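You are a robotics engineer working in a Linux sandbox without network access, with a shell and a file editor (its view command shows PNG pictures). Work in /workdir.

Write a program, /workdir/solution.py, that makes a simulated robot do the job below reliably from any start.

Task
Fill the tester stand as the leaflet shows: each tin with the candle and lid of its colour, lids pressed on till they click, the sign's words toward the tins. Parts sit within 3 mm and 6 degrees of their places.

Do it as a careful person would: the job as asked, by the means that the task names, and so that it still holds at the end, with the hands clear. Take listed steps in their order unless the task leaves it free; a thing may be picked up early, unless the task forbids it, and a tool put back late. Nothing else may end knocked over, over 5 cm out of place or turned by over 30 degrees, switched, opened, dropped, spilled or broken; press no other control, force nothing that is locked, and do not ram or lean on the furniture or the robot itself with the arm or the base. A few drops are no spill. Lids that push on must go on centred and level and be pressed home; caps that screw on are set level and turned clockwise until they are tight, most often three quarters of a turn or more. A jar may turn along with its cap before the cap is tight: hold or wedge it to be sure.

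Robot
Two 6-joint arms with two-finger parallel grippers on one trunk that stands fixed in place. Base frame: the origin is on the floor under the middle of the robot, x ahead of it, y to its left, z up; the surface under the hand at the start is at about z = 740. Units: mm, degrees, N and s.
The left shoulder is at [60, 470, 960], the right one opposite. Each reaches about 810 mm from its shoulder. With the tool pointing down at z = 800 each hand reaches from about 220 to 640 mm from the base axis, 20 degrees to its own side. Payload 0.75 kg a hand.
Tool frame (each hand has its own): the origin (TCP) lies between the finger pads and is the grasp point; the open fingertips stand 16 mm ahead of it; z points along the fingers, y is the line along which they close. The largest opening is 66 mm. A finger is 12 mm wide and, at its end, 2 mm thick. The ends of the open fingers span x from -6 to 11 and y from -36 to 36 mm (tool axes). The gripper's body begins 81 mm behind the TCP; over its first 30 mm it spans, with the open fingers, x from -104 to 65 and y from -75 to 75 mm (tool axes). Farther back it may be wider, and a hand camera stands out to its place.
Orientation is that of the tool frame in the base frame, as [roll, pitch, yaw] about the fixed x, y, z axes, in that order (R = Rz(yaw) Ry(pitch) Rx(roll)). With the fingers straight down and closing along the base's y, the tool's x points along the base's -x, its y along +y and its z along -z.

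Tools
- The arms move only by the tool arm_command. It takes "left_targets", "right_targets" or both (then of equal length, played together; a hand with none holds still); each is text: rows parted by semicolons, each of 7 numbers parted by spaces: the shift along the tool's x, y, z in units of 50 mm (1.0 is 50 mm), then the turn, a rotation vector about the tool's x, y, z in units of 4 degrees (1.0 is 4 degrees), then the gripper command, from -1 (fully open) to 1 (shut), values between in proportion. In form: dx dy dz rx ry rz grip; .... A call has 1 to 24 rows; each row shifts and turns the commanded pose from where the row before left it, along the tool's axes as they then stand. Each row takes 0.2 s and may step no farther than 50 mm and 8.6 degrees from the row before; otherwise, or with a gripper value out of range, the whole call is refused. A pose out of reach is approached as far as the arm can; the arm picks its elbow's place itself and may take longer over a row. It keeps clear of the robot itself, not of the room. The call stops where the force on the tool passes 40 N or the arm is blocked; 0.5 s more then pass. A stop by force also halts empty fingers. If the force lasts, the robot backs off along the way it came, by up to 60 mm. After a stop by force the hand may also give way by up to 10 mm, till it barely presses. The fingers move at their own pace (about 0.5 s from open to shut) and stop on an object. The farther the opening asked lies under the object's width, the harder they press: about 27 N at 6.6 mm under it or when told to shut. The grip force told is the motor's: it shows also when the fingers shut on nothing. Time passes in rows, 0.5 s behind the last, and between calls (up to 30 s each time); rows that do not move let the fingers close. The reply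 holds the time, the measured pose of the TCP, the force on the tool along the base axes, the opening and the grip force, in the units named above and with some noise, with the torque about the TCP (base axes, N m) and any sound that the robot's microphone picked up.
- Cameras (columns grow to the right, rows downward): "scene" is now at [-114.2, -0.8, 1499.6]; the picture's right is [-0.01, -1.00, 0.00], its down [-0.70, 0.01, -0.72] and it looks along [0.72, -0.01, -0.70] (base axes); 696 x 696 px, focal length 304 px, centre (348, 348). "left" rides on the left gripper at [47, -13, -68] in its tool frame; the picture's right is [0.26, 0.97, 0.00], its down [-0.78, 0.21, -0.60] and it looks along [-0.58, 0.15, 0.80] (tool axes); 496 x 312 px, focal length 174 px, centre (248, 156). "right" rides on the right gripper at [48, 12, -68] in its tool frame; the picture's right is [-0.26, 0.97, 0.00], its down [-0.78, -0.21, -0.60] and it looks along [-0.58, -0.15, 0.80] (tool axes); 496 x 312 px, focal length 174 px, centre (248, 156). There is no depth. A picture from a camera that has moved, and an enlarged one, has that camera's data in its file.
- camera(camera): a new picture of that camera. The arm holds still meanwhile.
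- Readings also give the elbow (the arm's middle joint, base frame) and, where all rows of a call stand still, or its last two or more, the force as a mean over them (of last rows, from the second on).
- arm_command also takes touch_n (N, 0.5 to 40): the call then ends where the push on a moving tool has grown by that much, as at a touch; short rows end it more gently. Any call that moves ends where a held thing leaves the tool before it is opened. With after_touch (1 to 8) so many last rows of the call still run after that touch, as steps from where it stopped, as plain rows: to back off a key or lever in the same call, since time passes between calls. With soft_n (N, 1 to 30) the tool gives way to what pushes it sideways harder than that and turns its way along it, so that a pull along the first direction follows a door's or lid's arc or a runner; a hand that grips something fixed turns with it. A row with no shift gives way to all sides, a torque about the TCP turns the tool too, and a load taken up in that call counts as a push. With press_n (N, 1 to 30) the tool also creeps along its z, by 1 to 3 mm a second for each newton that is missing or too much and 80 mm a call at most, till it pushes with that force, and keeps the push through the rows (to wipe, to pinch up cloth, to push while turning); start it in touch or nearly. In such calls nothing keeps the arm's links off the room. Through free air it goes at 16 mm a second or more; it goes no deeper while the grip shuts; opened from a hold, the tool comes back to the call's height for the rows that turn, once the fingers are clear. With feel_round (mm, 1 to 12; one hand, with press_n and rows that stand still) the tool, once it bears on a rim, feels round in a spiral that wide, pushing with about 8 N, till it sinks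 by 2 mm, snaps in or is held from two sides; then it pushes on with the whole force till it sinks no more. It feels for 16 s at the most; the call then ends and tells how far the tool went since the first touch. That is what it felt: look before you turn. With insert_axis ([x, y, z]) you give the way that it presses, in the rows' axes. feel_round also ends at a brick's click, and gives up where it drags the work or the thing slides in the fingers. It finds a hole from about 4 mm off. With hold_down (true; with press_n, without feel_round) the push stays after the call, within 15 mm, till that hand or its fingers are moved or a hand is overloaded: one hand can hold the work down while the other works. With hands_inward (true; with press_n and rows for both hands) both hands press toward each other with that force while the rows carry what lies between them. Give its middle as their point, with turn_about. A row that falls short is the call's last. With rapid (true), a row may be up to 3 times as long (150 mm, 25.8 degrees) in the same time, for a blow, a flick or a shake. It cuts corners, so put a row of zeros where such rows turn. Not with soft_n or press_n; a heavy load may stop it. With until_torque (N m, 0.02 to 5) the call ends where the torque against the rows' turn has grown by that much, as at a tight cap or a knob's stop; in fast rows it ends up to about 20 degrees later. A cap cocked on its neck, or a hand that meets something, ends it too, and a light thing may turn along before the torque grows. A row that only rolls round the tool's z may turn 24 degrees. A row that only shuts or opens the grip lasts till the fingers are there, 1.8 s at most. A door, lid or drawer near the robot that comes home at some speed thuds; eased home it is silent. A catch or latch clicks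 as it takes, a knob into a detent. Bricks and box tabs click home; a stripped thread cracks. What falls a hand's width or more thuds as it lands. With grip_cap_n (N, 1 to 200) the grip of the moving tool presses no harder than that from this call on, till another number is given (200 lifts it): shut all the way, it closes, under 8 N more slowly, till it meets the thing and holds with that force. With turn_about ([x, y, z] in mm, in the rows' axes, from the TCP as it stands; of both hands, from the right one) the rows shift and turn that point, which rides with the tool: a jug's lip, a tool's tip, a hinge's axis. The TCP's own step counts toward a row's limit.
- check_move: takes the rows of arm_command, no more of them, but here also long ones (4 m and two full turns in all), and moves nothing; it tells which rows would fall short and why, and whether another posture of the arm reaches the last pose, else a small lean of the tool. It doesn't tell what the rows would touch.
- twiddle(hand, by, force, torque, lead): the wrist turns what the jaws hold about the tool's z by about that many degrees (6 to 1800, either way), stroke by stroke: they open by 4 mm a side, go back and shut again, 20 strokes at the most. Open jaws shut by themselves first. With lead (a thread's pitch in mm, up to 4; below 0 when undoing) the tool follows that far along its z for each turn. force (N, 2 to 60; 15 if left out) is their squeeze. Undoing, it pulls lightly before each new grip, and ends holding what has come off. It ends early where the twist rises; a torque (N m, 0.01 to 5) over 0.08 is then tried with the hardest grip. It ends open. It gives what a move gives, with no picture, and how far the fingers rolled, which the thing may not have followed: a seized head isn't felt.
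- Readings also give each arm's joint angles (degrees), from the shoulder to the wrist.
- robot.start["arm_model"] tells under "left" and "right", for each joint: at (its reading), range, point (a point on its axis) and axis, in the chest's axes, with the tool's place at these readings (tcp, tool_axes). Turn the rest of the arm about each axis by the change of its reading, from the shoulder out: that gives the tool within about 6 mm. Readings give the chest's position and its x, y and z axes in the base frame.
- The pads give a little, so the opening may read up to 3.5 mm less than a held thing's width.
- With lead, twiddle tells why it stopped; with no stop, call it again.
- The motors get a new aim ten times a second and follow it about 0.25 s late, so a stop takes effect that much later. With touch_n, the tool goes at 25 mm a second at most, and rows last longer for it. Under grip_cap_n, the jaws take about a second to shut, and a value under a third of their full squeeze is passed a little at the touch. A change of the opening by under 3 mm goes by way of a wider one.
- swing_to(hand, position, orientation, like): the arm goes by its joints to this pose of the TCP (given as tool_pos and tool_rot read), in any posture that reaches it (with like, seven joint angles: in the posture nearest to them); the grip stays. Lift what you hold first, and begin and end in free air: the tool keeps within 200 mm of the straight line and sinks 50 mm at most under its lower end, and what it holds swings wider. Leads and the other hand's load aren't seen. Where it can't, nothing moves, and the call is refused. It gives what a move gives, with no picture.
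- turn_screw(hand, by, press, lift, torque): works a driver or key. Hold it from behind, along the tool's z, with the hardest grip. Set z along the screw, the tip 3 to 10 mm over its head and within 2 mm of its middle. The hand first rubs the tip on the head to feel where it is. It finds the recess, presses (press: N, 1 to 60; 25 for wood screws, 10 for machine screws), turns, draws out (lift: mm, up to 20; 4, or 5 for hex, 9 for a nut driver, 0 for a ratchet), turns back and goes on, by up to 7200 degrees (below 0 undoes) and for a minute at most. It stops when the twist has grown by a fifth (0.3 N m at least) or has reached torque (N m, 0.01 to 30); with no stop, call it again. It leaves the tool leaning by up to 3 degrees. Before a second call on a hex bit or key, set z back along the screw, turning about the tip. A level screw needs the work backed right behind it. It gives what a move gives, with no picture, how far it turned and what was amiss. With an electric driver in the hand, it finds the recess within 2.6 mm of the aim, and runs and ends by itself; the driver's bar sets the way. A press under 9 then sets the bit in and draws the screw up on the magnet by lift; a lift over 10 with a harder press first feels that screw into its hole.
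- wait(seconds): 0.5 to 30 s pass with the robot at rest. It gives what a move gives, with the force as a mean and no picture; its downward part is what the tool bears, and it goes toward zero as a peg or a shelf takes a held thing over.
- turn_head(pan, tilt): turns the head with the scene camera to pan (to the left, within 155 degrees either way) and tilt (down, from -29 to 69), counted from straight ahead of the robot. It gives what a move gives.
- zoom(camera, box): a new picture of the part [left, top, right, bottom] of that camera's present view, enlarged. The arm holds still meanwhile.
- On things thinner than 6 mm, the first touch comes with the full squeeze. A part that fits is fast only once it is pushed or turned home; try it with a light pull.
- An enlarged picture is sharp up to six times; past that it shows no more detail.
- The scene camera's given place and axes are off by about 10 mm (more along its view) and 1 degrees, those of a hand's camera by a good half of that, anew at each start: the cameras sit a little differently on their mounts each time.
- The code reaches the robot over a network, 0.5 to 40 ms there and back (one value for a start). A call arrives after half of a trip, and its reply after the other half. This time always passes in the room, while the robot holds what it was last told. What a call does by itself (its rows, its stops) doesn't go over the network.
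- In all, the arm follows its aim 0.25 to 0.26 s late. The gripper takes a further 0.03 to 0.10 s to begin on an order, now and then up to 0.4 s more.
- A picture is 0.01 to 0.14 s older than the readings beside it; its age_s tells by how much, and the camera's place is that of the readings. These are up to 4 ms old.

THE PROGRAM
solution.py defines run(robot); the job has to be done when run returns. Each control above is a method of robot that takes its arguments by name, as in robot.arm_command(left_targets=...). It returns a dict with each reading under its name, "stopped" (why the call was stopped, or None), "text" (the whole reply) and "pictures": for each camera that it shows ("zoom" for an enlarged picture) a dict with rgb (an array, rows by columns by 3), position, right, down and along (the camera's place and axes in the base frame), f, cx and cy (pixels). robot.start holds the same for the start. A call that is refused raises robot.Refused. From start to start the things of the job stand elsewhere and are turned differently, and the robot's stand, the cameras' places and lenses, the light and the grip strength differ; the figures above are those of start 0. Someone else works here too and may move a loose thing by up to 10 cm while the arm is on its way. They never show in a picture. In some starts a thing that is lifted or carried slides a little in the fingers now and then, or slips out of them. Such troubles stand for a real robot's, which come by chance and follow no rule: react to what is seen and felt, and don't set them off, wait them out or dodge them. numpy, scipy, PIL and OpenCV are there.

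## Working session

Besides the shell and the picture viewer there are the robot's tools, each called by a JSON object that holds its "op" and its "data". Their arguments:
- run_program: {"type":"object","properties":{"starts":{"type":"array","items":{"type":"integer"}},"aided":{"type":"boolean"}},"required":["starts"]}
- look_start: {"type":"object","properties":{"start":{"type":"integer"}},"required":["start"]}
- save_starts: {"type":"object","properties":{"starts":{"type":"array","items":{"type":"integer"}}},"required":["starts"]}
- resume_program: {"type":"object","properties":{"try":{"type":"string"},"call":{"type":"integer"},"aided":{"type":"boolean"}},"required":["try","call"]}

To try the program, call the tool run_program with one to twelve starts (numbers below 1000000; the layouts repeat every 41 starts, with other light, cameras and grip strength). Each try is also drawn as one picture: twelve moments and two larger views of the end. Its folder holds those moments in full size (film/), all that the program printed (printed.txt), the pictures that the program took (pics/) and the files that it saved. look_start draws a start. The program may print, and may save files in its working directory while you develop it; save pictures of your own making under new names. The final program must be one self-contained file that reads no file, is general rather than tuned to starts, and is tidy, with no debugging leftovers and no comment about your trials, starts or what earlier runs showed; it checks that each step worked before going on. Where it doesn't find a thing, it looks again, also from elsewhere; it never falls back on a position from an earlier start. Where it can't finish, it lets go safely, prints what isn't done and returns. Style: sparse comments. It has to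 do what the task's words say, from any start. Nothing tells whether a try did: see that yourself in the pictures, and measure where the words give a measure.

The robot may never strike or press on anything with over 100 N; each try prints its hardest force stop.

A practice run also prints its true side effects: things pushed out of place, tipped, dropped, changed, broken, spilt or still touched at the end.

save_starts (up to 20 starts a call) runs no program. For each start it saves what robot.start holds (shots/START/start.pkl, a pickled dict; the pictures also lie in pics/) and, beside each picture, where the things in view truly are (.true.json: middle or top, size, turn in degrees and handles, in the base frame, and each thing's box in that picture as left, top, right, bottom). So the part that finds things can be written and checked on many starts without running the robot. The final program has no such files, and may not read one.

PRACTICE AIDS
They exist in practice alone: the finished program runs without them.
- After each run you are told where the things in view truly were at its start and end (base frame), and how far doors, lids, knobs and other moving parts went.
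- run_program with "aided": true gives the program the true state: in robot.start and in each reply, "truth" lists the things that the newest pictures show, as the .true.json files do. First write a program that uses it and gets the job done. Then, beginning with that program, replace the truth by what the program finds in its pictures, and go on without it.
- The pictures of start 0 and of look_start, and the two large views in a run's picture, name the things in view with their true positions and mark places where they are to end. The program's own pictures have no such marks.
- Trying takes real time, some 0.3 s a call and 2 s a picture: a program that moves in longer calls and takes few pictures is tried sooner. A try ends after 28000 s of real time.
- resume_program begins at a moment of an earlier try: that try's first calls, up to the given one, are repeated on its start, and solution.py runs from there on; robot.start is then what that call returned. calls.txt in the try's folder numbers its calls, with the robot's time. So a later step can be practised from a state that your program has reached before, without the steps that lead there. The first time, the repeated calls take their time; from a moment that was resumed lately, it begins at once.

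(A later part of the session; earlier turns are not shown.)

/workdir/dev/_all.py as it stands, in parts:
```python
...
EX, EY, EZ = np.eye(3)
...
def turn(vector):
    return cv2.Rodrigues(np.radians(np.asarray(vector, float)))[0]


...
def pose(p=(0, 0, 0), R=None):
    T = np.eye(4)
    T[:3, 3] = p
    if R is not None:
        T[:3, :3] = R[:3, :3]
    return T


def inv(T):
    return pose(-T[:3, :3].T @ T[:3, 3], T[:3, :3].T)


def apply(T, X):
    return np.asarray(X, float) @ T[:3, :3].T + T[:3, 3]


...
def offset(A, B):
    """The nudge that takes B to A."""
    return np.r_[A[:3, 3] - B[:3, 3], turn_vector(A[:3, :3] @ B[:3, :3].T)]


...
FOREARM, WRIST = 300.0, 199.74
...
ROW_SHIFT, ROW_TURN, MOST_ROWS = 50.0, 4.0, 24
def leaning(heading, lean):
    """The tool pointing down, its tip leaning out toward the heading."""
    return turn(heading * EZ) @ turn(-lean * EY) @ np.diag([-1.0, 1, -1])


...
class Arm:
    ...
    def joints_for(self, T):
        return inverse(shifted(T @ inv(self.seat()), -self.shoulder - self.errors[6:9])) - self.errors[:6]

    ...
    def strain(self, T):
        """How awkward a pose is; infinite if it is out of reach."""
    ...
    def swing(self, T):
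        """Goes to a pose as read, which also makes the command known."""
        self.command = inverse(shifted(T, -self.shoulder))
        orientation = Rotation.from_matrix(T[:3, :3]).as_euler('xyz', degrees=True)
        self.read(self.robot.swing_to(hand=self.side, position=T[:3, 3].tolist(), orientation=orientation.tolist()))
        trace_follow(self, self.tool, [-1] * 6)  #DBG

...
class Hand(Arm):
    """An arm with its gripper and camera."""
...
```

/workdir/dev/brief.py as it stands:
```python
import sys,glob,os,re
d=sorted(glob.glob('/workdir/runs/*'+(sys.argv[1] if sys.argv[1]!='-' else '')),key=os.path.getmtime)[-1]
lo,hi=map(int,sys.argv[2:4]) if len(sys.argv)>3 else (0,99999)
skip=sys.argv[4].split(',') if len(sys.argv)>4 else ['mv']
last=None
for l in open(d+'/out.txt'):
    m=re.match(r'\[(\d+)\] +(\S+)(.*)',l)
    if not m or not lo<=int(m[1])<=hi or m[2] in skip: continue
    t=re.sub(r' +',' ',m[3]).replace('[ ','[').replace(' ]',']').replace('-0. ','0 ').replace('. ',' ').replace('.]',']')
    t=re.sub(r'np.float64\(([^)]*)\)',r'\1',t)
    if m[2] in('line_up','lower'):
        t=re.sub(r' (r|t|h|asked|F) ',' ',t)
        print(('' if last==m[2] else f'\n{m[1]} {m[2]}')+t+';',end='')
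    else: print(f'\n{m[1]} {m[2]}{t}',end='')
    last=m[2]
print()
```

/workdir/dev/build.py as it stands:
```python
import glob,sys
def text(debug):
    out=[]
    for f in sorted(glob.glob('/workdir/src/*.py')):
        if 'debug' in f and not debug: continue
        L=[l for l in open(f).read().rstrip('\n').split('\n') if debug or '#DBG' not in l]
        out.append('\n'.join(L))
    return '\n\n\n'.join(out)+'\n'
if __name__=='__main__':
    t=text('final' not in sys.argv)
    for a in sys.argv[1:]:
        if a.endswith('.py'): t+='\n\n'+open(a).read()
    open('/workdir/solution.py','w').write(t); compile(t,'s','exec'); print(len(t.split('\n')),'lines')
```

{"op": "run_program", "data": {"starts": [19,21,22,25,26,27,30,53]}}

```text
start 19: the program ran to its end; ended at 355 s after 310 calls; force stops 0; side effects: none; picture: runs/034_start19/film.png
truly, at the start (base frame, mm): tester stand middle [490.0, -20.0, 761.0], turned -90.0 degrees; pink tester tin middle [590.0, 133.0, 767.0], turned 17.0 degrees; pink tester candle middle [327.0, 267.0, 762.0], turned -174.0 degrees; purple tester tin middle [460.0, 199.0, 767.0], turned -24.0 degrees; purple tester candle middle [506.0, 388.0, 755.0], turned -149.0 degrees; green tester tin middle [339.0, 151.0, 767.0], turned -89.0 degrees; green tester candle middle [295.0, 68.0, 755.0], turned -136.0 degrees; scent sign middle [415.0, -188.0, 786.0], turned -90.0 degrees; pink tester lid middle [367.0, -310.0, 755.0], turned -99.0 degrees; purple tester lid middle [371.0, -31.0, 755.0], turned 37.0 degrees; green tester lid middle [338.0, -192.0, 755.0], turned 121.0 degrees; grey kit board middle [465.0, -20.0, 752.0], turned -90.0 degrees
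truly, at the end (base frame, mm): tester stand middle [490.0, -20.0, 761.0], turned -90.0 degrees; pink tester tin middle [476.0, 49.0, 779.0], turned 5.0 degrees; pink tester candle middle [476.0, 49.0, 779.0], turned -29.0 degrees; purple tester tin middle [477.0, -19.0, 779.0], turned -88.0 degrees; purple tester candle middle [476.0, -19.0, 779.0], turned 113.0 degrees; green tester tin middle [476.0, -87.0, 779.0], turned -135.0 degrees; scent sign middle [526.0, -19.0, 794.0], turned -90.0 degrees; pink tester lid middle [476.0, 49.0, 793.0], turned -171.0 degrees; purple tester lid middle [477.0, -19.0, 793.0], turned 30.0 degrees; green tester lid middle [476.0, -87.0, 793.0], turned 156.0 degrees; brown shipping carton left bottom flap middle [340.0, -710.0, 749.0], turned to 0.0 degrees (shut 90.0, open 0.0); brown shipping carton front bottom flap middle [336.0, -745.0, 742.0], turned to 0.0 degrees (shut 90.0, open 0.0); brown shipping carton left wall middle [430.0, -710.0, 749.0], turned to 2.0 degrees (shut 90.0, open 0.0); purple t-shirt middle [515.0, 652.0, 773.0], its own corners (two of the hem, then the upper outer ends) [[489.0, 608.0, 775.0], [480.0, 631.0, 741.0], [522.0, 692.0, 741.0], [540.0, 535.0, 751.0]], the middle of its top edge [578.0, 645.0, 742.0], 18% lying open; brown shipping carton middle [430.0, -745.0, 742.0], turned -90.0 degrees; brown shipping carton left top flap middle [520.0, -710.0, 749.0], turned to 0.0 degrees (shut 90.0, open 0.0)
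truly, parts that move: brown shipping carton left bottom flap turns from 90 (shut) to 0 (open) degrees: 0 at the start, 0 to 0 on the way, 0 at the end; brown shipping carton front bottom flap turns from 90 (shut) to 0 (open) degrees: 0 at the start, 0 to 0 on the way, 0 at the end; brown shipping carton left wall turns from 90 (shut) to 0 (open) degrees: 2 at the start, 2 to 2 on the way, 2 at the end; brown shipping carton left top flap turns from 90 (shut) to 0 (open) degrees: 0 at the start, 0 to 0 on the way, 0 at the end

start 21: the program ran to its end; ended at 370 s after 314 calls; force stops 0; side effects: none; picture: runs/034_start21/film.png
truly, at the start (base frame, mm): tester stand middle [475.0, 22.0, 761.0], turned 103.0 degrees; pink tester tin middle [490.0, 330.0, 767.0], turned -20.0 degrees; pink tester candle middle [299.0, 293.0, 764.0], turned -120.0 degrees; purple tester tin middle [385.0, 387.0, 763.0], turned -107.0 degrees; purple tester candle middle [596.0, 311.0, 755.0], turned -62.0 degrees; green tester tin middle [401.0, 312.0, 767.0], turned -88.0 degrees; green tester candle middle [284.0, 93.0, 764.0], turned -22.0 degrees; scent sign middle [359.0, -109.0, 786.0], turned -89.0 degrees; pink tester lid middle [480.0, -184.0, 755.0], turned 171.0 degrees; purple tester lid middle [309.0, 1.0, 755.0], turned -44.0 degrees; green tester lid middle [350.0, -332.0, 746.0], turned -93.0 degrees; grey kit board middle [406.0, 60.0, 752.0], turned -89.0 degrees; tester stand leaflet middle [688.0, -23.0, 873.0], turned -84.0 degrees
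truly, at the end (base frame, mm): tester stand middle [475.0, 21.0, 761.0], turned 103.0 degrees; pink tester tin middle [505.0, -42.0, 779.0], turned -135.0 degrees; purple tester tin middle [489.0, 24.0, 779.0], turned 136.0 degrees; green tester tin middle [474.0, 91.0, 779.0], turned -92.0 degrees; green tester candle middle [474.0, 91.0, 779.0], turned -4.0 degrees; scent sign middle [440.0, 14.0, 794.0], turned 103.0 degrees; pink tester lid middle [505.0, -42.0, 793.0], turned -180.0 degrees; purple tester lid middle [489.0, 24.0, 793.0], turned -27.0 degrees; green tester lid middle [474.0, 91.0, 793.0], turned -149.0 degrees; brown shipping carton left bottom flap middle [290.0, -660.0, 749.0], turned to 0.0 degrees (shut 90.0, open 0.0); brown shipping carton left wall middle [380.0, -660.0, 749.0], turned to 2.0 degrees (shut 90.0, open 0.0); brown shipping carton front bottom flap middle [286.0, -695.0, 742.0], turned to 0.0 degrees (shut 90.0, open 0.0); brown shipping carton middle [380.0, -695.0, 742.0], turned -90.0 degrees; purple t-shirt middle [465.0, 702.0, 773.0], its own corners (two of the hem, then the upper outer ends) [[439.0, 658.0, 775.0], [430.0, 681.0, 741.0], [472.0, 742.0, 741.0], [490.0, 585.0, 751.0]], the middle of its top edge [528.0, 695.0, 742.0], 18% lying open; brown shipping carton left top flap middle [470.0, -660.0, 749.0], turned to 0.0 degrees (shut 90.0, open 0.0); brown shipping carton front top flap middle [474.0, -695.0, 742.0], turned to 0.0 degrees (shut 90.0, open 0.0)
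truly, parts that move: brown shipping carton left bottom flap turns from 90 (shut) to 0 (open) degrees: 0 at the start, 0 to 0 on the way, 0 at the end; brown shipping carton left wall turns from 90 (shut) to 0 (open) degrees: 2 at the start, 2 to 2 on the way, 2 at the end; brown shipping carton front bottom flap turns from 90 (shut) to 0 (open) degrees: 0 at the start, 0 to 0 on the way, 0 at the end; brown shipping carton left top flap turns from 90 (shut) to 0 (open) degrees: 0 at the start, 0 to 0 on the way, 0 at the end; brown shipping carton front top flap turns from 90 (shut) to 0 (open) degrees: 0 at the start, 0 to 0 on the way, 0 at the end

start 22: the program ran to its end; ended at 347 s after 326 calls; force stops 0; side effects: none; picture: runs/034_start22/film.png
truly, at the start (base frame, mm): tester stand middle [446.0, 122.0, 761.0], turned 6.0 degrees; pink tester tin middle [322.0, 404.0, 763.0], turned -88.0 degrees; pink tester candle middle [306.0, 304.0, 755.0], turned 1.0 degrees; purple tester tin middle [516.0, 260.0, 767.0], turned -83.0 degrees; purple tester candle middle [588.0, 338.0, 764.0], turned -176.0 degrees; green tester tin middle [493.0, 366.0, 767.0], turned -84.0 degrees; green tester candle middle [506.0, 8.0, 764.0], turned -61.0 degrees; scent sign middle [415.0, -88.0, 786.0], turned -90.0 degrees; pink tester lid middle [337.0, -104.0, 755.0], turned 31.0 degrees; purple tester lid middle [570.0, -90.0, 755.0], turned 86.0 degrees; green tester lid middle [591.0, -244.0, 751.0], turned -10.0 degrees; grey kit board middle [465.0, 80.0, 752.0], turned -90.0 degrees; tester stand leaflet middle [769.0, 39.0, 873.0], turned -81.0 degrees
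truly, at the end (base frame, mm): tester stand middle [446.0, 122.0, 761.0], turned 6.0 degrees; pink tester tin middle [380.0, 100.0, 779.0], turned -134.0 degrees; purple tester tin middle [448.0, 109.0, 779.0], turned -102.0 degrees; green tester tin middle [515.0, 115.0, 779.0], turned -108.0 degrees; scent sign middle [443.0, 158.0, 794.0], turned 6.0 degrees; pink tester lid middle [380.0, 100.0, 793.0], turned 83.0 degrees; purple tester lid middle [448.0, 109.0, 793.0], turned 142.0 degrees; green tester lid middle [515.0, 115.0, 793.0], turned 75.0 degrees; brown shipping carton left bottom flap middle [340.0, -610.0, 749.0], turned to 0.0 degrees (shut 90.0, open 0.0); brown shipping carton front bottom flap middle [336.0, -645.0, 742.0], turned to 0.0 degrees (shut 90.0, open 0.0); brown shipping carton left wall middle [430.0, -610.0, 749.0], turned to 2.0 degrees (shut 90.0, open 0.0); brown shipping carton middle [430.0, -645.0, 742.0], turned -90.0 degrees; brown shipping carton back bottom flap middle [336.0, -815.0, 752.0], turned to 0.0 degrees (shut 90.0, open 0.0); brown shipping carton left top flap middle [520.0, -610.0, 749.0], turned to 0.0 degrees (shut 90.0, open 0.0); purple t-shirt middle [515.0, 752.0, 773.0], its own corners (two of the hem, then the upper outer ends) [[489.0, 708.0, 775.0], [480.0, 731.0, 741.0], [522.0, 792.0, 741.0], [540.0, 635.0, 751.0]], the middle of its top edge [578.0, 745.0, 742.0], 18% lying open; brown shipping carton front top flap middle [524.0, -645.0, 742.0], turned to 0.0 degrees (shut 90.0, open 0.0)
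truly, parts that move: brown shipping carton left bottom flap turns from 90 (shut) to 0 (open) degrees: 0 at the start, 0 to 0 on the way, 0 at the end; brown shipping carton front bottom flap turns from 90 (shut) to 0 (open) degrees: 0 at the start, 0 to 0 on the way, 0 at the end; brown shipping carton left wall turns from 90 (shut) to 0 (open) degrees: 2 at the start, 2 to 2 on the way, 2 at the end; brown shipping carton back bottom flap turns from 90 (shut) to 0 (open) degrees: 0 at the start, 0 to 0 on the way, 0 at the end; brown shipping carton left top flap turns from 90 (shut) to 0 (open) degrees: 0 at the start, 0 to 0 on the way, 0 at the end; brown shipping carton front top flap turns from 90 (shut) to 0 (open) degrees: 0 at the start, 0 to 0 on the way, 0 at the end

start 25: the program ran to its end; ended at 426 s after 371 calls; force stops 0; side effects: none; picture: runs/034_start25/film.png
truly, at the start (base frame, mm): tester stand middle [427.0, -117.0, 761.0], turned -90.0 degrees; pink tester tin middle [470.0, 55.0, 767.0], turned -176.0 degrees; pink tester candle middle [460.0, 178.0, 764.0], turned 75.0 degrees; purple tester tin middle [293.0, -55.0, 767.0], turned -8.0 degrees; purple tester candle middle [381.0, 42.0, 764.0], turned -14.0 degrees; green tester tin middle [557.0, 257.0, 758.0], turned -89.0 degrees; green tester candle middle [362.0, 214.0, 760.0], turned -108.0 degrees; scent sign middle [353.0, -285.0, 786.0], turned -90.0 degrees; pink tester lid middle [502.0, -287.0, 755.0], turned -158.0 degrees; purple tester lid middle [279.0, -246.0, 755.0], turned 95.0 degrees; green tester lid middle [337.0, -400.0, 755.0], turned 14.0 degrees; grey kit board middle [402.0, -117.0, 752.0], turned -90.0 degrees
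truly, at the end (base frame, mm): tester stand middle [426.0, -117.0, 761.0], turned -89.0 degrees; pink tester tin middle [411.0, -50.0, 779.0], turned 175.0 degrees; pink tester candle middle [411.0, -49.0, 779.0], turned 24.0 degrees; purple tester tin middle [412.0, -117.0, 779.0], turned -23.0 degrees; purple tester candle middle [412.0, -117.0, 779.0], turned -26.0 degrees; green tester tin middle [414.0, -185.0, 779.0], turned -150.0 degrees; green tester candle middle [413.0, -184.0, 779.0], turned -174.0 degrees; scent sign middle [462.0, -116.0, 794.0], turned -89.0 degrees; pink tester lid middle [411.0, -50.0, 793.0], turned -131.0 degrees; purple tester lid middle [412.0, -117.0, 793.0], turned 118.0 degrees; green tester lid middle [414.0, -185.0, 793.0], turned 27.0 degrees; purple t-shirt middle [465.0, 552.0, 773.0], its own corners (two of the hem, then the upper outer ends) [[439.0, 508.0, 775.0], [430.0, 531.0, 741.0], [472.0, 592.0, 741.0], [489.0, 435.0, 751.0]], the middle of its top edge [528.0, 546.0, 742.0], 18% lying open; brown shipping carton left bottom flap middle [290.0, -810.0, 749.0], turned to 0.0 degrees (shut 90.0, open 0.0); brown shipping carton left wall middle [380.0, -810.0, 749.0], turned to 2.0 degrees (shut 90.0, open 0.0); brown shipping carton front bottom flap middle [286.0, -845.0, 742.0], turned to 0.0 degrees (shut 90.0, open 0.0); brown shipping carton middle [380.0, -845.0, 742.0], turned -90.0 degrees
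truly, parts that move: brown shipping carton left bottom flap turns from 90 (shut) to 0 (open) degrees: 0 at the start, 0 to 0 on the way, 0 at the end; brown shipping carton left wall turns from 90 (shut) to 0 (open) degrees: 2 at the start, 2 to 2 on the way, 2 at the end; brown shipping carton front bottom flap turns from 90 (shut) to 0 (open) degrees: 0 at the start, 0 to 0 on the way, 0 at the end; brown shipping carton left top flap turns from 90 (shut) to 0 (open) degrees: 0 at the start, 0 to 0 on the way, 0 at the end
Setback: the purple lid has moved under the fingers

start 26: the program ran to its end; ended at 574 s after 468 calls; force stops 0; side effects: none; picture: runs/034_start26/film.png
truly, at the start (base frame, mm): tester stand middle [526.0, 24.0, 761.0], turned 89.0 degrees; pink tester tin middle [410.0, 340.0, 758.0], turned -148.0 degrees; pink tester candle middle [528.0, 196.0, 764.0], turned 152.0 degrees; purple tester tin middle [321.0, 42.0, 764.0], turned 3.0 degrees; purple tester candle middle [394.0, 134.0, 764.0], turned -62.0 degrees; green tester tin middle [297.0, 326.0, 758.0], turned 30.0 degrees; green tester candle middle [292.0, 181.0, 755.0], turned 93.0 degrees; scent sign middle [415.0, -188.0, 786.0], turned -90.0 degrees; pink tester lid middle [555.0, -181.0, 755.0], turned 3.0 degrees; purple tester lid middle [319.0, -45.0, 752.0], turned 160.0 degrees; green tester lid middle [577.0, -349.0, 751.0], turned 85.0 degrees; grey kit board middle [465.0, -20.0, 752.0], turned -90.0 degrees; tester stand leaflet middle [740.0, -48.0, 873.0], turned -96.0 degrees
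truly, at the end (base frame, mm): tester stand middle [528.0, 22.0, 761.0], turned 90.0 degrees; pink tester tin middle [542.0, -46.0, 779.0], turned 76.0 degrees; purple tester tin middle [542.0, 22.0, 779.0], turned -41.0 degrees; green tester tin middle [542.0, 89.0, 779.0], turned -72.0 degrees; scent sign middle [492.0, 21.0, 794.0], turned 90.0 degrees; pink tester lid middle [542.0, -46.0, 793.0], turned 2.0 degrees; purple tester lid middle [542.0, 22.0, 793.0], turned -132.0 degrees; green tester lid middle [542.0, 89.0, 793.0], turned 180.0 degrees; brown shipping carton left bottom flap middle [340.0, -710.0, 749.0], turned to 0.0 degrees (shut 90.0, open 0.0); brown shipping carton front bottom flap middle [336.0, -745.0, 742.0], turned to 0.0 degrees (shut 90.0, open 0.0); brown shipping carton left wall middle [430.0, -710.0, 749.0], turned to 2.0 degrees (shut 90.0, open 0.0); purple t-shirt middle [515.0, 652.0, 773.0], its own corners (two of the hem, then the upper outer ends) [[489.0, 608.0, 775.0], [480.0, 631.0, 741.0], [522.0, 692.0, 741.0], [540.0, 535.0, 751.0]], the middle of its top edge [578.0, 645.0, 742.0], 18% lying open; brown shipping carton middle [430.0, -745.0, 742.0], turned -90.0 degrees; brown shipping carton left top flap middle [520.0, -710.0, 749.0], turned to 0.0 degrees (shut 90.0, open 0.0); brown shipping carton front top flap middle [524.0, -745.0, 742.0], turned to 0.0 degrees (shut 90.0, open 0.0); brown shipping carton back bottom flap middle [336.0, -915.0, 752.0], turned to 0.0 degrees (shut 90.0, open 0.0)
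truly, parts that move: brown shipping carton left bottom flap turns from 90 (shut) to 0 (open) degrees: 0 at the start, 0 to 0 on the way, 0 at the end; brown shipping carton front bottom flap turns from 90 (shut) to 0 (open) degrees: 0 at the start, 0 to 0 on the way, 0 at the end; brown shipping carton left wall turns from 90 (shut) to 0 (open) degrees: 2 at the start, 2 to 2 on the way, 2 at the end; brown shipping carton left top flap turns from 90 (shut) to 0 (open) degrees: 0 at the start, 0 to 0 on the way, 0 at the end; brown shipping carton front top flap turns from 90 (shut) to 0 (open) degrees: 0 at the start, 0 to 0 on the way, 0 at the end; brown shipping carton back bottom flap turns from 90 (shut) to 0 (open) degrees: 0 at the start, 0 to 0 on the way, 0 at the end
Setback: the fingers do not get round the purple tin
Setback: the pink candle does not go in
Setback: the pink candle does not go in

start 27: the program ran to its end; ended at 371 s after 327 calls; force stops 0; side effects: none; picture: runs/034_start27/film.png
truly, at the start (base frame, mm): tester stand middle [534.0, -117.0, 761.0], turned -77.0 degrees; pink tester tin middle [406.0, 151.0, 767.0], turned 175.0 degrees; pink tester candle middle [664.0, 316.0, 755.0], turned -20.0 degrees; purple tester tin middle [520.0, 327.0, 758.0], turned 40.0 degrees; purple tester candle middle [350.0, -58.0, 764.0], turned 173.0 degrees; green tester tin middle [318.0, -187.0, 763.0], turned 113.0 degrees; green tester candle middle [294.0, 88.0, 755.0], turned -59.0 degrees; scent sign middle [415.0, -238.0, 786.0], turned -90.0 degrees; pink tester lid middle [447.0, -358.0, 755.0], turned 90.0 degrees; purple tester lid middle [353.0, -346.0, 755.0], turned 152.0 degrees; green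 tester lid middle [583.0, -345.0, 755.0], turned 135.0 degrees; grey kit board middle [465.0, -70.0, 752.0], turned -90.0 degrees
truly, at the end (base frame, mm): tester stand middle [535.0, -116.0, 761.0], turned -77.0 degrees; pink tester tin middle [506.0, -53.0, 779.0], turned 86.0 degrees; pink tester candle middle [506.0, -54.0, 779.0], turned -96.0 degrees; purple tester tin middle [522.0, -120.0, 779.0], turned -18.0 degrees; green tester tin middle [538.0, -185.0, 779.0], turned 86.0 degrees; scent sign middle [568.0, -108.0, 794.0], turned -77.0 degrees; pink tester lid middle [506.0, -53.0, 793.0], turned 58.0 degrees; purple tester lid middle [522.0, -120.0, 793.0], turned 96.0 degrees; green tester lid middle [538.0, -185.0, 793.0], turned 165.0 degrees; brown shipping carton left bottom flap middle [340.0, -760.0, 749.0], turned to 0.0 degrees (shut 90.0, open 0.0); purple t-shirt middle [515.0, 602.0, 773.0], its own corners (two of the hem, then the upper outer ends) [[489.0, 558.0, 775.0], [480.0, 581.0, 741.0], [522.0, 642.0, 741.0], [540.0, 485.0, 751.0]], the middle of its top edge [578.0, 595.0, 742.0], 18% lying open; brown shipping carton left wall middle [430.0, -760.0, 749.0], turned to 2.0 degrees (shut 90.0, open 0.0); brown shipping carton front bottom flap middle [336.0, -795.0, 742.0], turned to 0.0 degrees (shut 90.0, open 0.0); brown shipping carton middle [430.0, -795.0, 742.0], turned -90.0 degrees; brown shipping carton left top flap middle [520.0, -760.0, 749.0], turned to 0.0 degrees (shut 90.0, open 0.0); brown shipping carton front top flap middle [524.0, -795.0, 742.0], turned to 0.0 degrees (shut 90.0, open 0.0)
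truly, parts that move: brown shipping carton left bottom flap turns from 90 (shut) to 0 (open) degrees: 0 at the start, 0 to 0 on the way, 0 at the end; brown shipping carton left wall turns from 90 (shut) to 0 (open) degrees: 2 at the start, 2 to 2 on the way, 2 at the end; brown shipping carton front bottom flap turns from 90 (shut) to 0 (open) degrees: 0 at the start, 0 to 0 on the way, 0 at the end; brown shipping carton left top flap turns from 90 (shut) to 0 (open) degrees: 0 at the start, 0 to 0 on the way, 0 at the end; brown shipping carton front top flap turns from 90 (shut) to 0 (open) degrees: 0 at the start, 0 to 0 on the way, 0 at the end

start 30: the program ran to its end; ended at 358 s after 323 calls; force stops 0; side effects: none; picture: runs/034_start30/film.png
truly, at the start (base frame, mm): tester stand middle [442.0, 7.0, 761.0], turned -31.0 degrees; pink tester tin middle [553.0, 141.0, 767.0], turned -91.0 degrees; pink tester candle middle [589.0, 241.0, 764.0], turned -98.0 degrees; purple tester tin middle [499.0, 283.0, 767.0], turned 91.0 degrees; purple tester candle middle [379.0, 330.0, 755.0], turned -107.0 degrees; green tester tin middle [312.0, 215.0, 763.0], turned 23.0 degrees; green tester candle middle [471.0, 143.0, 764.0], turned -91.0 degrees; scent sign middle [404.0, -192.0, 786.0], turned -91.0 degrees; pink tester lid middle [738.0, -282.0, 746.0], turned -119.0 degrees; purple tester lid middle [578.0, -148.0, 755.0], turned 63.0 degrees; green tester lid middle [345.0, -208.0, 755.0], turned -12.0 degrees; grey kit board middle [458.0, -25.0, 752.0], turned -91.0 degrees; tester stand leaflet middle [739.0, 84.0, 873.0], turned -91.0 degrees
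truly, at the end (base frame, mm): tester stand middle [442.0, 7.0, 761.0], turned -31.0 degrees; pink tester tin middle [377.0, 31.0, 779.0], turned -104.0 degrees; purple tester tin middle [435.0, -4.0, 779.0], turned 39.0 degrees; green tester tin middle [493.0, -40.0, 779.0], turned 123.0 degrees; green tester candle middle [492.0, -39.0, 779.0], turned -148.0 degrees; scent sign middle [461.0, 40.0, 794.0], turned -31.0 degrees; pink tester lid middle [377.0, 31.0, 793.0], turned -112.0 degrees; purple tester lid middle [435.0, -4.0, 793.0], turned 47.0 degrees; green tester lid middle [493.0, -40.0, 793.0], turned 28.0 degrees; brown shipping carton left bottom flap middle [340.0, -710.0, 749.0], turned to 0.0 degrees (shut 90.0, open 0.0); brown shipping carton front bottom flap middle [336.0, -745.0, 742.0], turned to 0.0 degrees (shut 90.0, open 0.0); brown shipping carton left wall middle [430.0, -710.0, 749.0], turned to 2.0 degrees (shut 90.0, open 0.0); purple t-shirt middle [515.0, 652.0, 773.0], its own corners (two of the hem, then the upper outer ends) [[489.0, 608.0, 775.0], [480.0, 631.0, 741.0], [522.0, 692.0, 741.0], [540.0, 535.0, 751.0]], the middle of its top edge [578.0, 645.0, 742.0], 18% lying open; brown shipping carton middle [430.0, -745.0, 742.0], turned -90.0 degrees; brown shipping carton left top flap middle [520.0, -710.0, 749.0], turned to 0.0 degrees (shut 90.0, open 0.0); brown shipping carton front top flap middle [524.0, -745.0, 742.0], turned to 0.0 degrees (shut 90.0, open 0.0)
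truly, parts that move: brown shipping carton left bottom flap turns from 90 (shut) to 0 (open) degrees: 0 at the start, 0 to 0 on the way, 0 at the end; brown shipping carton front bottom flap turns from 90 (shut) to 0 (open) degrees: 0 at the start, 0 to 0 on the way, 0 at the end; brown shipping carton left wall turns from 90 (shut) to 0 (open) degrees: 2 at the start, 2 to 2 on the way, 2 at the end; brown shipping carton left top flap turns from 90 (shut) to 0 (open) degrees: 0 at the start, 0 to 0 on the way, 0 at the end; brown shipping carton front top flap turns from 90 (shut) to 0 (open) degrees: 0 at the start, 0 to 0 on the way, 0 at the end

start 53: the program ran to its end; ended at 523 s after 426 calls; force stops 0; side effects: none; picture: runs/034_start53/film.png
truly, at the start (base frame, mm): tester stand middle [556.0, -174.0, 761.0], turned 80.0 degrees; pink tester tin middle [503.0, 39.0, 767.0], turned -112.0 degrees; pink tester candle middle [297.0, 178.0, 755.0], turned 129.0 degrees; purple tester tin middle [501.0, 295.0, 758.0], turned -88.0 degrees; purple tester candle middle [588.0, 132.0, 764.0], turned 39.0 degrees; green tester tin middle [414.0, -21.0, 767.0], turned 93.0 degrees; green tester candle middle [337.0, 50.0, 763.0], turned 146.0 degrees; scent sign middle [426.0, -296.0, 786.0], turned -89.0 degrees; pink tester lid middle [343.0, -328.0, 754.0], turned -21.0 degrees; purple tester lid middle [375.0, -192.0, 755.0], turned 37.0 degrees; green tester lid middle [383.0, -451.0, 753.0], turned 6.0 degrees; grey kit board middle [475.0, -128.0, 752.0], turned -89.0 degrees; red tape gun middle [654.0, -679.0, 769.0], turned -80.0 degrees
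truly, at the end (base frame, mm): tester stand middle [557.0, -174.0, 761.0], turned 80.0 degrees; pink tester tin middle [559.0, -243.0, 779.0], turned -101.0 degrees; purple tester tin middle [571.0, -175.0, 779.0], turned -110.0 degrees; purple tester candle middle [572.0, -175.0, 779.0], turned 3.0 degrees; green tester tin middle [582.0, -109.0, 779.0], turned 63.0 degrees; scent sign middle [521.0, -167.0, 794.0], turned 80.0 degrees; pink tester lid middle [559.0, -243.0, 793.0], turned 62.0 degrees; purple tester lid middle [571.0, -175.0, 793.0], turned 49.0 degrees; green tester lid middle [582.0, -109.0, 793.0], turned 136.0 degrees; purple t-shirt middle [515.0, 552.0, 773.0], its own corners (two of the hem, then the upper outer ends) [[489.0, 508.0, 775.0], [480.0, 531.0, 741.0], [522.0, 592.0, 741.0], [540.0, 435.0, 751.0]], the middle of its top edge [578.0, 545.0, 742.0], 18% lying open; brown shipping carton left bottom flap middle [340.0, -810.0, 749.0], turned to 0.0 degrees (shut 90.0, open 0.0); brown shipping carton left wall middle [430.0, -810.0, 749.0], turned to 2.0 degrees (shut 90.0, open 0.0); brown shipping carton front bottom flap middle [336.0, -845.0, 742.0], turned to 0.0 degrees (shut 90.0, open 0.0); brown shipping carton middle [430.0, -845.0, 742.0], turned -90.0 degrees; brown shipping carton left top flap middle [520.0, -810.0, 749.0], turned to 0.0 degrees (shut 90.0, open 0.0); brown shipping carton front top flap middle [524.0, -845.0, 742.0], turned to 0.0 degrees (shut 90.0, open 0.0)
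truly, parts that move: brown shipping carton left bottom flap turns from 90 (shut) to 0 (open) degrees: 0 at the start, 0 to 0 on the way, 0 at the end; brown shipping carton left wall turns from 90 (shut) to 0 (open) degrees: 2 at the start, 2 to 2 on the way, 2 at the end; brown shipping carton front bottom flap turns from 90 (shut) to 0 (open) degrees: 0 at the start, 0 to 0 on the way, 0 at the end; brown shipping carton left top flap turns from 90 (shut) to 0 (open) degrees: 0 at the start, 0 to 0 on the way, 0 at the end; brown shipping carton front top flap turns from 90 (shut) to 0 (open) degrees: 0 at the start, 0 to 0 on the way, 0 at the end
Setback: the purple tin is no longer where it was
Setback: the right arm stopped: stopped in row 13 (right hand): the held thing left the tool; the commanded pose is now the measured one
Setback: the right arm stopped: stopped in row 8 (right hand): the held thing left the tool; the commanded pose is now the measured one
```

```bash
cd /workdir/dev; python3 st.py 034 40; for d in ../runs/034*; do echo -n "$(grep -c "heard.*snap" $d/out.txt) "; done
```

```text
034_start19 309 calls; like [0.57, 0.6, 0.6] | 152 look ['0', '0.0']; 302 felt 3.5 2.5 h1.0
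034_start21 313 calls; like [0.62, 0.63, 0.63] | 141 look ['0', '0.0']
034_start22 325 calls; like [0.29, 0.61, 0.61] | 218 inspect purple lid 0.5; 247 relay green lid
034_start25 370 calls; like [0.61, 0.62, 0.62] | 92 look ['7', '0.47']; 92 relay green tin; 206 relay green candle; 282 SETBACK the purple lid has moved under the fingers
034_start26 467 calls; like [0.66, 0.66, 0.66] | 39 felt 3.1 -0.3 h-0.1; 43 SCOUT purple tin; 49 inspect purple tin 0.01; 49 CHECK purple tin False [ 0. -0. 0.]; 51 look ['0', '0.0']; 51 TUMBLED purple tin 0.26 [555. 553. 759.] 104; 53 TUMBLED purple tin 0 [555. 553. 759.] 104; 55 TUMBLED purple tin 0.57 [295. 67. 758.] 0; 69 SETBACK the fingers do not get round the purple tin; 70 RESYNC [-2.56 0.82 0.37 4.18 -2.38 -6.91]; 92 RESYNC [-2.33 -1.17 -0.23 2.25 -0.18 -4.23]; 194 SETBACK the pink candle does not go in; 388 relay green lid; 464 CHECK sign True [ 1.3 -1.8 0.8]
034_start27 326 calls; like [0.57, 0.57, 0.59] | 54 relay purple tin; 142 look ['0', '0.0']; 144 held[4.1 -0.7 5.2 1.6 0.3 -0.1]0.84; 324 CHECK sign True [ 1.8 -2.3 3.1]
034_start30 322 calls; like [0.66, 0.67, 0.67] | 96 RESYNC [-0.22 -1.15 1.64 0.22 -1.5 -0.25]; 210 look ['0', '0.0']; 302 held[4.3 0.1 -0.8 -0.2 5.8 -0.1]0.76; 305 held[-4.1 0 0.7 -0 -5.9 0]0.78; 319 CHECK sign True [ 3.4 -0. 0. ]
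034_start53 425 calls; like [0.6, 0.6, 0.6] | 61 relay purple tin; 77 look ['129', '0.48']; 77 inspect purple tin 0.12; 77 SETBACK the purple tin is no longer where it was; 81 found purple tin 0.8 [503. 85. 767.] 0; 92 relay purple tin; 180 SETBACK the right arm stopped: stopped in row 13 (right hand): the ; 184 found pink candle 0.8 [308. 115. 757.] 12; 198 SETBACK the right arm stopped: stopped in row 8 (right hand): the h; 202 found pink candle 0.9 [291. 114. 752.] 0; 232 RESYNC [-0.1 -0.74 0.7 -0.13 -1.53 0.18]; 240 relay purple candle; 375 held[1.4 -0.1 6.5 0.5 1.5 -0.1]0.88; 403 held[-1.3 -0.7 -3 1.1 -1.8 0.1]0.74; 418 inspect sign 0.45; 418 CHECK sign False [0. 0. 0.]; 419 SCOUT sign; 423 inspect sign 0.46; 423 CHECK sign True [ 1.2 -2.3 0.6]
3 3 3 3 3 3 3 3 
```

```bash
cd /workdir/dev; python3 brief.py 034_start26 0 5 mv | cut -c1-200; python3 brief.py 034_start26 55 95 like,survey,face,line_up,lower | cut -c1-200; ls ../runs/034_start26/v00[0-9]*.jpg | xargs -n1 basename | tr '\n' ' '; cat show.py
```

```text
4 find_stand [0.91, 0.91, 0.91, 0.91, 0.53]
4 found sign 0.91 [429 -194 786] 0
4 face sign 0.93 0.93
4 found green candle 0.9 [306 175 752] 0
4 found purple candle 0.89 [409 128 761] 0
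4 found pink lid 0.88 [571 -187 755] 0
4 found pink candle 0.87 [543 191 761] 0
4 found green lid 0.86 [593 -354 752] 12
4 found green tin 0.8 [311 321 758] 0
4 found pink tin 0.78 [425 336 758] 0
4 found purple lid 0.76 [333 -52 752] 10
5 survey board:0.98/258(0.0) stand:1.00/212(0.0) pink tin:0.80/54(0.1) green tin:0.85/58(0.1) pink candle:0.95/43(0.1) purple candle:0.98/46(0.1) green candle:0.98/50(0.0) pink lid:0.97/32(0.3) purple
5 like 0.97 0.96 0.90 0.90 0.93 0.92 0.93 0.92 0.93

55 look l [1.7 -0.1 0.8 -0.1 -0.3 0.1] 314 0.92
55 TUMBLED purple tin 0.57 [295 67 758] 0
55 PICK purple tin left 24
56 mv l [295.1 67.2 810.5] err [-0.2 0.6 -0.5 -0.3 0.1 -0.3] F [0 -1 2] gap 65.8 -+++-- lag [-0.14 0.05 -0.16 0.07 0.1 -0.21] q [-71 24 18 33 37 -79]
57 look l [-0.3 1.7 0.2 -0.2 0.5 -0.2] 555 0.93 purple tin [0.8 -0.5 0 0 0 -0] 111 0.83
57 inspect purple tin [0 0 0 0 0 -0] [0.81, 0.73] z 740.0 tilt 0.0
58 mv l [296 67.5 787.4] err [0 1.4 -0.5 0 0.5 -0.1] F [-1 5 1] gap 65.8 -+-+-- lag [-0.33 0.05 -0.91 0.79 -0.1 -0.88] q [-71 28 17 35 35 -82]
59 look l [-0.1 0.1 0.2 -0.2 0.1 -0.1] 512 0.91 purple tin [0.3 0 0 0 0 -0] 139 0.87
59 inspect purple tin [0 0 0 0 0 -0] [0.85, 0.77] z 740.0 tilt 0.0
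60 mv l [296 65.8 781.4] err [0 0 0 0 0 0] F [-1 6 2] gap 65.8 ..... lag [-0.08 0.11 -0.93 0.85 -0.19 -0.81] q [-71 29 17 36 34 -82]
61 mv l [296.3 64 774.7] err [0 0 0 0 0 0] F [-3 5 2] gap 65.8 ..... lag [-0.21 -0.04 -0.6 0.85 -0.22 -0.92] q [-71 30 17 37 34 -84]
62 mv l [298.8 65.4 769.1] err [0 0 0 0 0 0] F [2 -1 2] gap 65.8 ..... lag [0.02 -0.04 0.35 0.61 -0.41 -0.68] q [-71 30 18 39 32 -86]
63 mv l [299.1 66.4 766.5] err [0 0 0 0 0 0] F [0 -1 2] gap 65.8 ..... lag [-0.6 0.47 0.56 1.49 -0.85 -1.99] q [-71 30 18 40 31 -87]
64 mv l [299 66.6 766.3] err [0 0 0 0 0 0] F [1 -2 1] gap 65.8 ..... lag [-0.97 1.03 0.35 1.94 -0.98 -2.84] q [-71 30 18 40 31 -87]
65 mv l [298.8 66.8 766] err [0 0 0 0 0 0] F [1 -1 3] gap 65.8 ..... lag [-1.32 1.57 0.18 2.44 -1.11 -3.76] q [-71 30 18 40 31 -87]
66 mv l [298.6 66.9 765.8] err [0 0 0 0 0 0] F [0 -2 2] gap 65.8 ..... lag [-1.64 2.06 0.15 3.02 -1.34 -4.73] q [-71 30 18 40 31 -87]
67 mv l [298.5 67.1 765.6] err [0 0 0 0 0 0] F [-1 -1 2] gap 65.8 ..... lag [-1.98 2.55 0.11 3.61 -1.56 -5.7] q [-71 31 18 39 31 -87]
68 mv l [298.4 67.2 765.4] err [0 0 0 0 0 0] F [0 -1 2] gap 65.8 ..... lag [-2.28 3.02 0.16 4.27 -1.82 -6.74] q [-71 31 18 39 31 -87]
69 mv l [298.2 67.5 765.3] err [0 0 0 0 0 0] F [0 0 2] gap 65.8 ..... lag [-2.59 3.49 0.18 4.92 -2.05 -7.78] q [-71 30 18 39 31 -87]
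69 SETBACK the fingers do not get round the purple tin
70 RESYNC [-2.56 0.82 0.37 4.18 -2.38 -6.91]
71 mv l [294.7 61.4 828.8] err [0 0 0 0 0 0] F [0 1 2] gap 65.8 ..... lag [0.02 -0.1 0.08 0.11 -0.11 -0] q [-71 22 16 31 38 -75]
73 mv l [295.4 600.2 986.1] err [-0.5 0.1 1.1 0.2 -0.1 0.2] F [1 0 4] gap 65.8 +++--+ lag [0.28 0.17 0.2 -0.3 -0.37 0.44] q [31 -18 30 1 75 34]
74 PICK purple tin left 24
76 mv l [296.1 66.2 809.6] err [-0.3 0.1 -1.4 0.1 0 -0] F [0 -2 3] gap 65.8 -+++-- lag [-0.12 -0.17 0.18 0.25 -0.24 -0.24] q [-71 25 16 34 38 -80]
77 look l [0 0.7 -0.2 0 0 -0] 551 0.93 purple tin [-0.4 0.9 0 0 0 -0] 118 0.87
77 inspect purple tin [0 0 0 0 0 -0] [0.82, 0.74] z 740.0 tilt 0.0
78 mv l [296.3 67.1 787] err [0.3 0.1 -1 0.1 -0.2 0] F [1 -2 2] gap 65.8 .+++-- lag [-0.05 -0.25 0.21 -0.18 -0.34 0.17] q [-72 28 17 36 35 -83]
79 look l [0.2 0 0.2 -0.1 0.1 0] 521 0.93 purple tin [0.2 -0.3 0 0 0 -0] 143 0.89
79 inspect purple tin [0 0 0 0 0 -0] [0.85, 0.77] z 740.0 tilt 0.0
80 mv l [295.6 67.2 781.2] err [0 0 0 0 0 0] F [0 -2 2] gap 65.8 ..... lag [0.04 -0.1 0.08 -0.17 -0.47 0.22] q [-72 29 17 37 35 -84]
81 mv l [297.2 67.8 773.2] err [0 0 0 0 0 0] F [-1 1 3] gap 65.8 ..... lag [0.08 -0.22 0.11 0.03 -0.41 -0.09] q [-71 30 17 38 34 -85]
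82 mv l [297.1 68.1 769.3] err [0 0 0 0 0 0] F [0 0 2] gap 65.8 ..... lag [-0.27 0.34 0.06 0.68 -0.66 -1.02] q [-71 30 17 38 33 -85]
83 mv l [297 68.2 768.7] err [0 0 0 0 0 0] F [0 -1 1] gap 65.8 ..... lag [-0.44 1.26 0.15 1.78 -1.42 -2.48] q [-71 30 17 38 33 -85]
84 mv l [299.3 68.6 762.1] err [0 0 0 0 0 0] F [-1 0 1] gap 65.8 ..... lag [-0.18 1.26 0.06 1.72 -1.25 -2.23] q [-71 31 17 39 32 -86]
85 mv l [299.2 68.6 761.8] err [0 0 0 0 0 0] F [1 -2 2] gap 65.8 ..... lag [-0.85 1.21 0.1 1.7 -0.97 -2.54] q [-71 31 17 39 32 -86]
86 mv l [299.1 68.8 761.6] err [0 0 0 0 0 0] F [1 -2 0] gap 65.8 ..... lag [-1.29 1.24 0.08 1.76 -0.84 -3.01] q [-71 31 17 39 32 -86]
87 mv l [298.8 68.8 761.3] err [0 0 0 0 0 0] F [0 0 2] gap 65.8 ..... lag [-1.7 1.22 0.1 1.8 -0.69 -3.47] q [-71 31 17 39 32 -86]
88 mv l [298.7 68.9 761.2] err [0 0 0 0 0 0] F [0 0 2] gap 65.8 ..... lag [-2.1 1.25 0.09 1.85 -0.54 -3.9] q [-71 31 17 39 32 -86]
89 mv l [298.6 69 761.1] err [0 0 0 0 0 0] F [-1 0 1] gap 65.8 ..... lag [-2.49 1.25 0.08 1.88 -0.4 -4.29] q [-71 31 17 39 32 -86]
90 look l [-0.1 -0.7 -0.3 0.1 0 -0] 416 0.88 purple tin [0.1 -0.5 0 0 0 -0] 152 0.89
90 inspect purple tin [0 0 0 0 0 -0] [0.85, 0.77] z 740.0 tilt 0.0
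91 gripped 50.5 [1.07 0 -1.78]
92 RESYNC [-2.33 -1.17 -0.23 2.25 -0.18 -4.23]
93 mv l [294.6 62.1 800.6] err [0 0 0 0 0 0] F [0 0 1] gap 50.5 ..... lag [0.05 -0.1 0.04 0.11 -0.17 0.1] q [-71 26 17 33 36 -78]
94 held [-0.1 0.2 0.4 0.1 0 -0.5] [0.81, 0.89, 0.86]
94 look l [0.3 0.4 -0.3 0 -0.1 -0.1] 305 0.92
94 PUT purple tin True
95 mv l [556.6 17.8 817.4] err [0.7 1 -4.8 0.1 0.3 -0.1] F [2 -1 3] gap 50.5 +++--+ lag [0.08 -0.66 0.45 0.04 -0.34 -0.09] q [-44 54 -41 2 51 1]
v0005_s.jpg v0007_l.jpg v0009_l.jpg v0011_l.jpg v0012_s.jpg v0015_l.jpg v0017_l.jpg v0022_l.jpg v0025_l.jpg v0028_l.jpg v0030_l.jpg v0042_l.jpg v0043_s.jpg v0046_s.jpg v0049_l.jpg v0051_l.jpg v0051_t.jpg v0053_l.jpg v0053_t.jpg v0055_l.jpg v0055_t.jpg v0057_l.jpg v0059_l.jpg v0074_s.jpg v0077_l.jpg v0079_l.jpg v0090_l.jpg v0094_l.jpg v0096_l.jpg v0098_l.jpg import sys,glob,os
from util import *
d=sys.argv[1]; d=sorted(glob.glob('/workdir/runs/*'+(d if d!='-' else '')),key=os.path.getmtime)[-1]
ims=[]
for n in sys.argv[3:]:
    for f in sorted(glob.glob(f'{d}/v{int(n):04d}_*.jpg')):
        im=cv2.imread(f)[...,::-1].copy(); cv2.putText(im,n,(5,30),0,1,(255,255,0),2); ims.append(im)
c=int(sys.argv[2]); w=min(992,1500//c); montage(ims,c,size=(w,w*312//496 if ims[0].shape[0]!=ims[0].shape[1] else min(w,696)))
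```

```bash
cd /workdir/dev; cat > selfmap.py <<'E'
def run(robot):
    hands = [Hand(robot, side) for side in ('left', 'right')]
    for hand in hands:
        hand.swing(hand.home)
    rng = np.random.default_rng(0)
    out = []
    for hand in hands:
        s = np.sign(hand.shoulder[1])
        A = pose([430, s * 120, 860], leaning(-s * 40, 10))
        hand.swing(A)
        n = 0
        while n < (500 if s > 0 else 200):
            p = np.array([rng.uniform(130, 380), s * rng.uniform(-150, 420), rng.uniform(745, 900)])
            R = leaning(rng.uniform(0, 360), rng.uniform(0, 60)) @ turn(rng.uniform(0, 360) * EZ)
            T = pose(p, R)
            if hand.strain(T) > 6: continue
            w = apply(T, -WRIST * EZ)
            if min(w[0], p[0]) > 270: continue
            n += 1
            x = offset(inv(A) @ T, pose())
            text = ' '.join(f'{v:.5f}' for v in (*x[:3] / ROW_SHIFT, *x[3:] / ROW_TURN, -1))
            try:
                r = robot.check_move(**{f'{hand.side}_targets': text})['text']
            except robot.Refused as e:
                r = 'REFUSED ' + str(e)
            out.append((hand.side, T, hand.joints_for(T), r))
        hand.swing(hand.home)
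    pickle.dump(out, open('selfmap.pkl', 'wb'))
E
python3 build.py selfmap.py; python3 show.py 034_start26 2 5 46
```

```text
1947 lines
```

{"op": "run_program", "data": {"starts": [26], "aided": true}}

```text
start 26: the program ran to its end; ended at 16 s after 706 calls; force stops 0; side effects: none; picture: runs/035_start26/film.png
truly, at the start (base frame, mm): tester stand middle [526.0, 24.0, 761.0], turned 89.0 degrees; pink tester tin middle [410.0, 340.0, 758.0], turned -148.0 degrees; pink tester candle middle [528.0, 196.0, 764.0], turned 152.0 degrees; purple tester tin middle [321.0, 42.0, 764.0], turned 3.0 degrees; purple tester candle middle [394.0, 134.0, 764.0], turned -62.0 degrees; green tester tin middle [297.0, 326.0, 758.0], turned 30.0 degrees; green tester candle middle [292.0, 181.0, 755.0], turned 93.0 degrees; scent sign middle [415.0, -188.0, 786.0], turned -90.0 degrees; pink tester lid middle [555.0, -181.0, 755.0], turned 3.0 degrees; purple tester lid middle [319.0, -45.0, 752.0], turned 160.0 degrees; green tester lid middle [577.0, -349.0, 751.0], turned 85.0 degrees; grey kit board middle [465.0, -20.0, 752.0], turned -90.0 degrees; tester stand leaflet middle [740.0, -48.0, 873.0], turned -96.0 degrees
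truly, at the end (base frame, mm): tester stand middle [526.0, 24.0, 761.0], turned 89.0 degrees; pink tester tin middle [410.0, 340.0, 758.0], turned -148.0 degrees; pink tester candle middle [528.0, 196.0, 764.0], turned 152.0 degrees; purple tester tin middle [321.0, 42.0, 764.0], turned 3.0 degrees; purple tester candle middle [405.0, 81.0, 764.0], turned -62.0 degrees; green tester tin middle [297.0, 326.0, 758.0], turned 30.0 degrees; green tester candle middle [292.0, 181.0, 755.0], turned 93.0 degrees; scent sign middle [415.0, -188.0, 786.0], turned -90.0 degrees; pink tester lid middle [555.0, -181.0, 755.0], turned 3.0 degrees; purple tester lid middle [319.0, -45.0, 752.0], turned 160.0 degrees; green tester lid middle [577.0, -349.0, 751.0], turned 85.0 degrees; brown shipping carton left bottom flap middle [340.0, -710.0, 749.0], turned to 0.0 degrees (shut 90.0, open 0.0); brown shipping carton front bottom flap middle [336.0, -745.0, 742.0], turned to 0.0 degrees (shut 90.0, open 0.0); brown shipping carton left wall middle [430.0, -710.0, 749.0], turned to 2.0 degrees (shut 90.0, open 0.0); purple t-shirt middle [515.0, 652.0, 773.0], its own corners (two of the hem, then the upper outer ends) [[489.0, 608.0, 775.0], [480.0, 631.0, 741.0], [522.0, 692.0, 741.0], [540.0, 535.0, 751.0]], the middle of its top edge [578.0, 645.0, 742.0], 18% lying open; brown shipping carton middle [430.0, -745.0, 742.0], turned -90.0 degrees
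truly, parts that move: brown shipping carton left bottom flap turns from 90 (shut) to 0 (open) degrees: 0 at the start, 0 to 0 on the way, 0 at the end; brown shipping carton front bottom flap turns from 90 (shut) to 0 (open) degrees: 0 at the start, 0 to 0 on the way, 0 at the end; brown shipping carton left wall turns from 90 (shut) to 0 (open) degrees: 2 at the start, 2 to 2 on the way, 2 at the end
```

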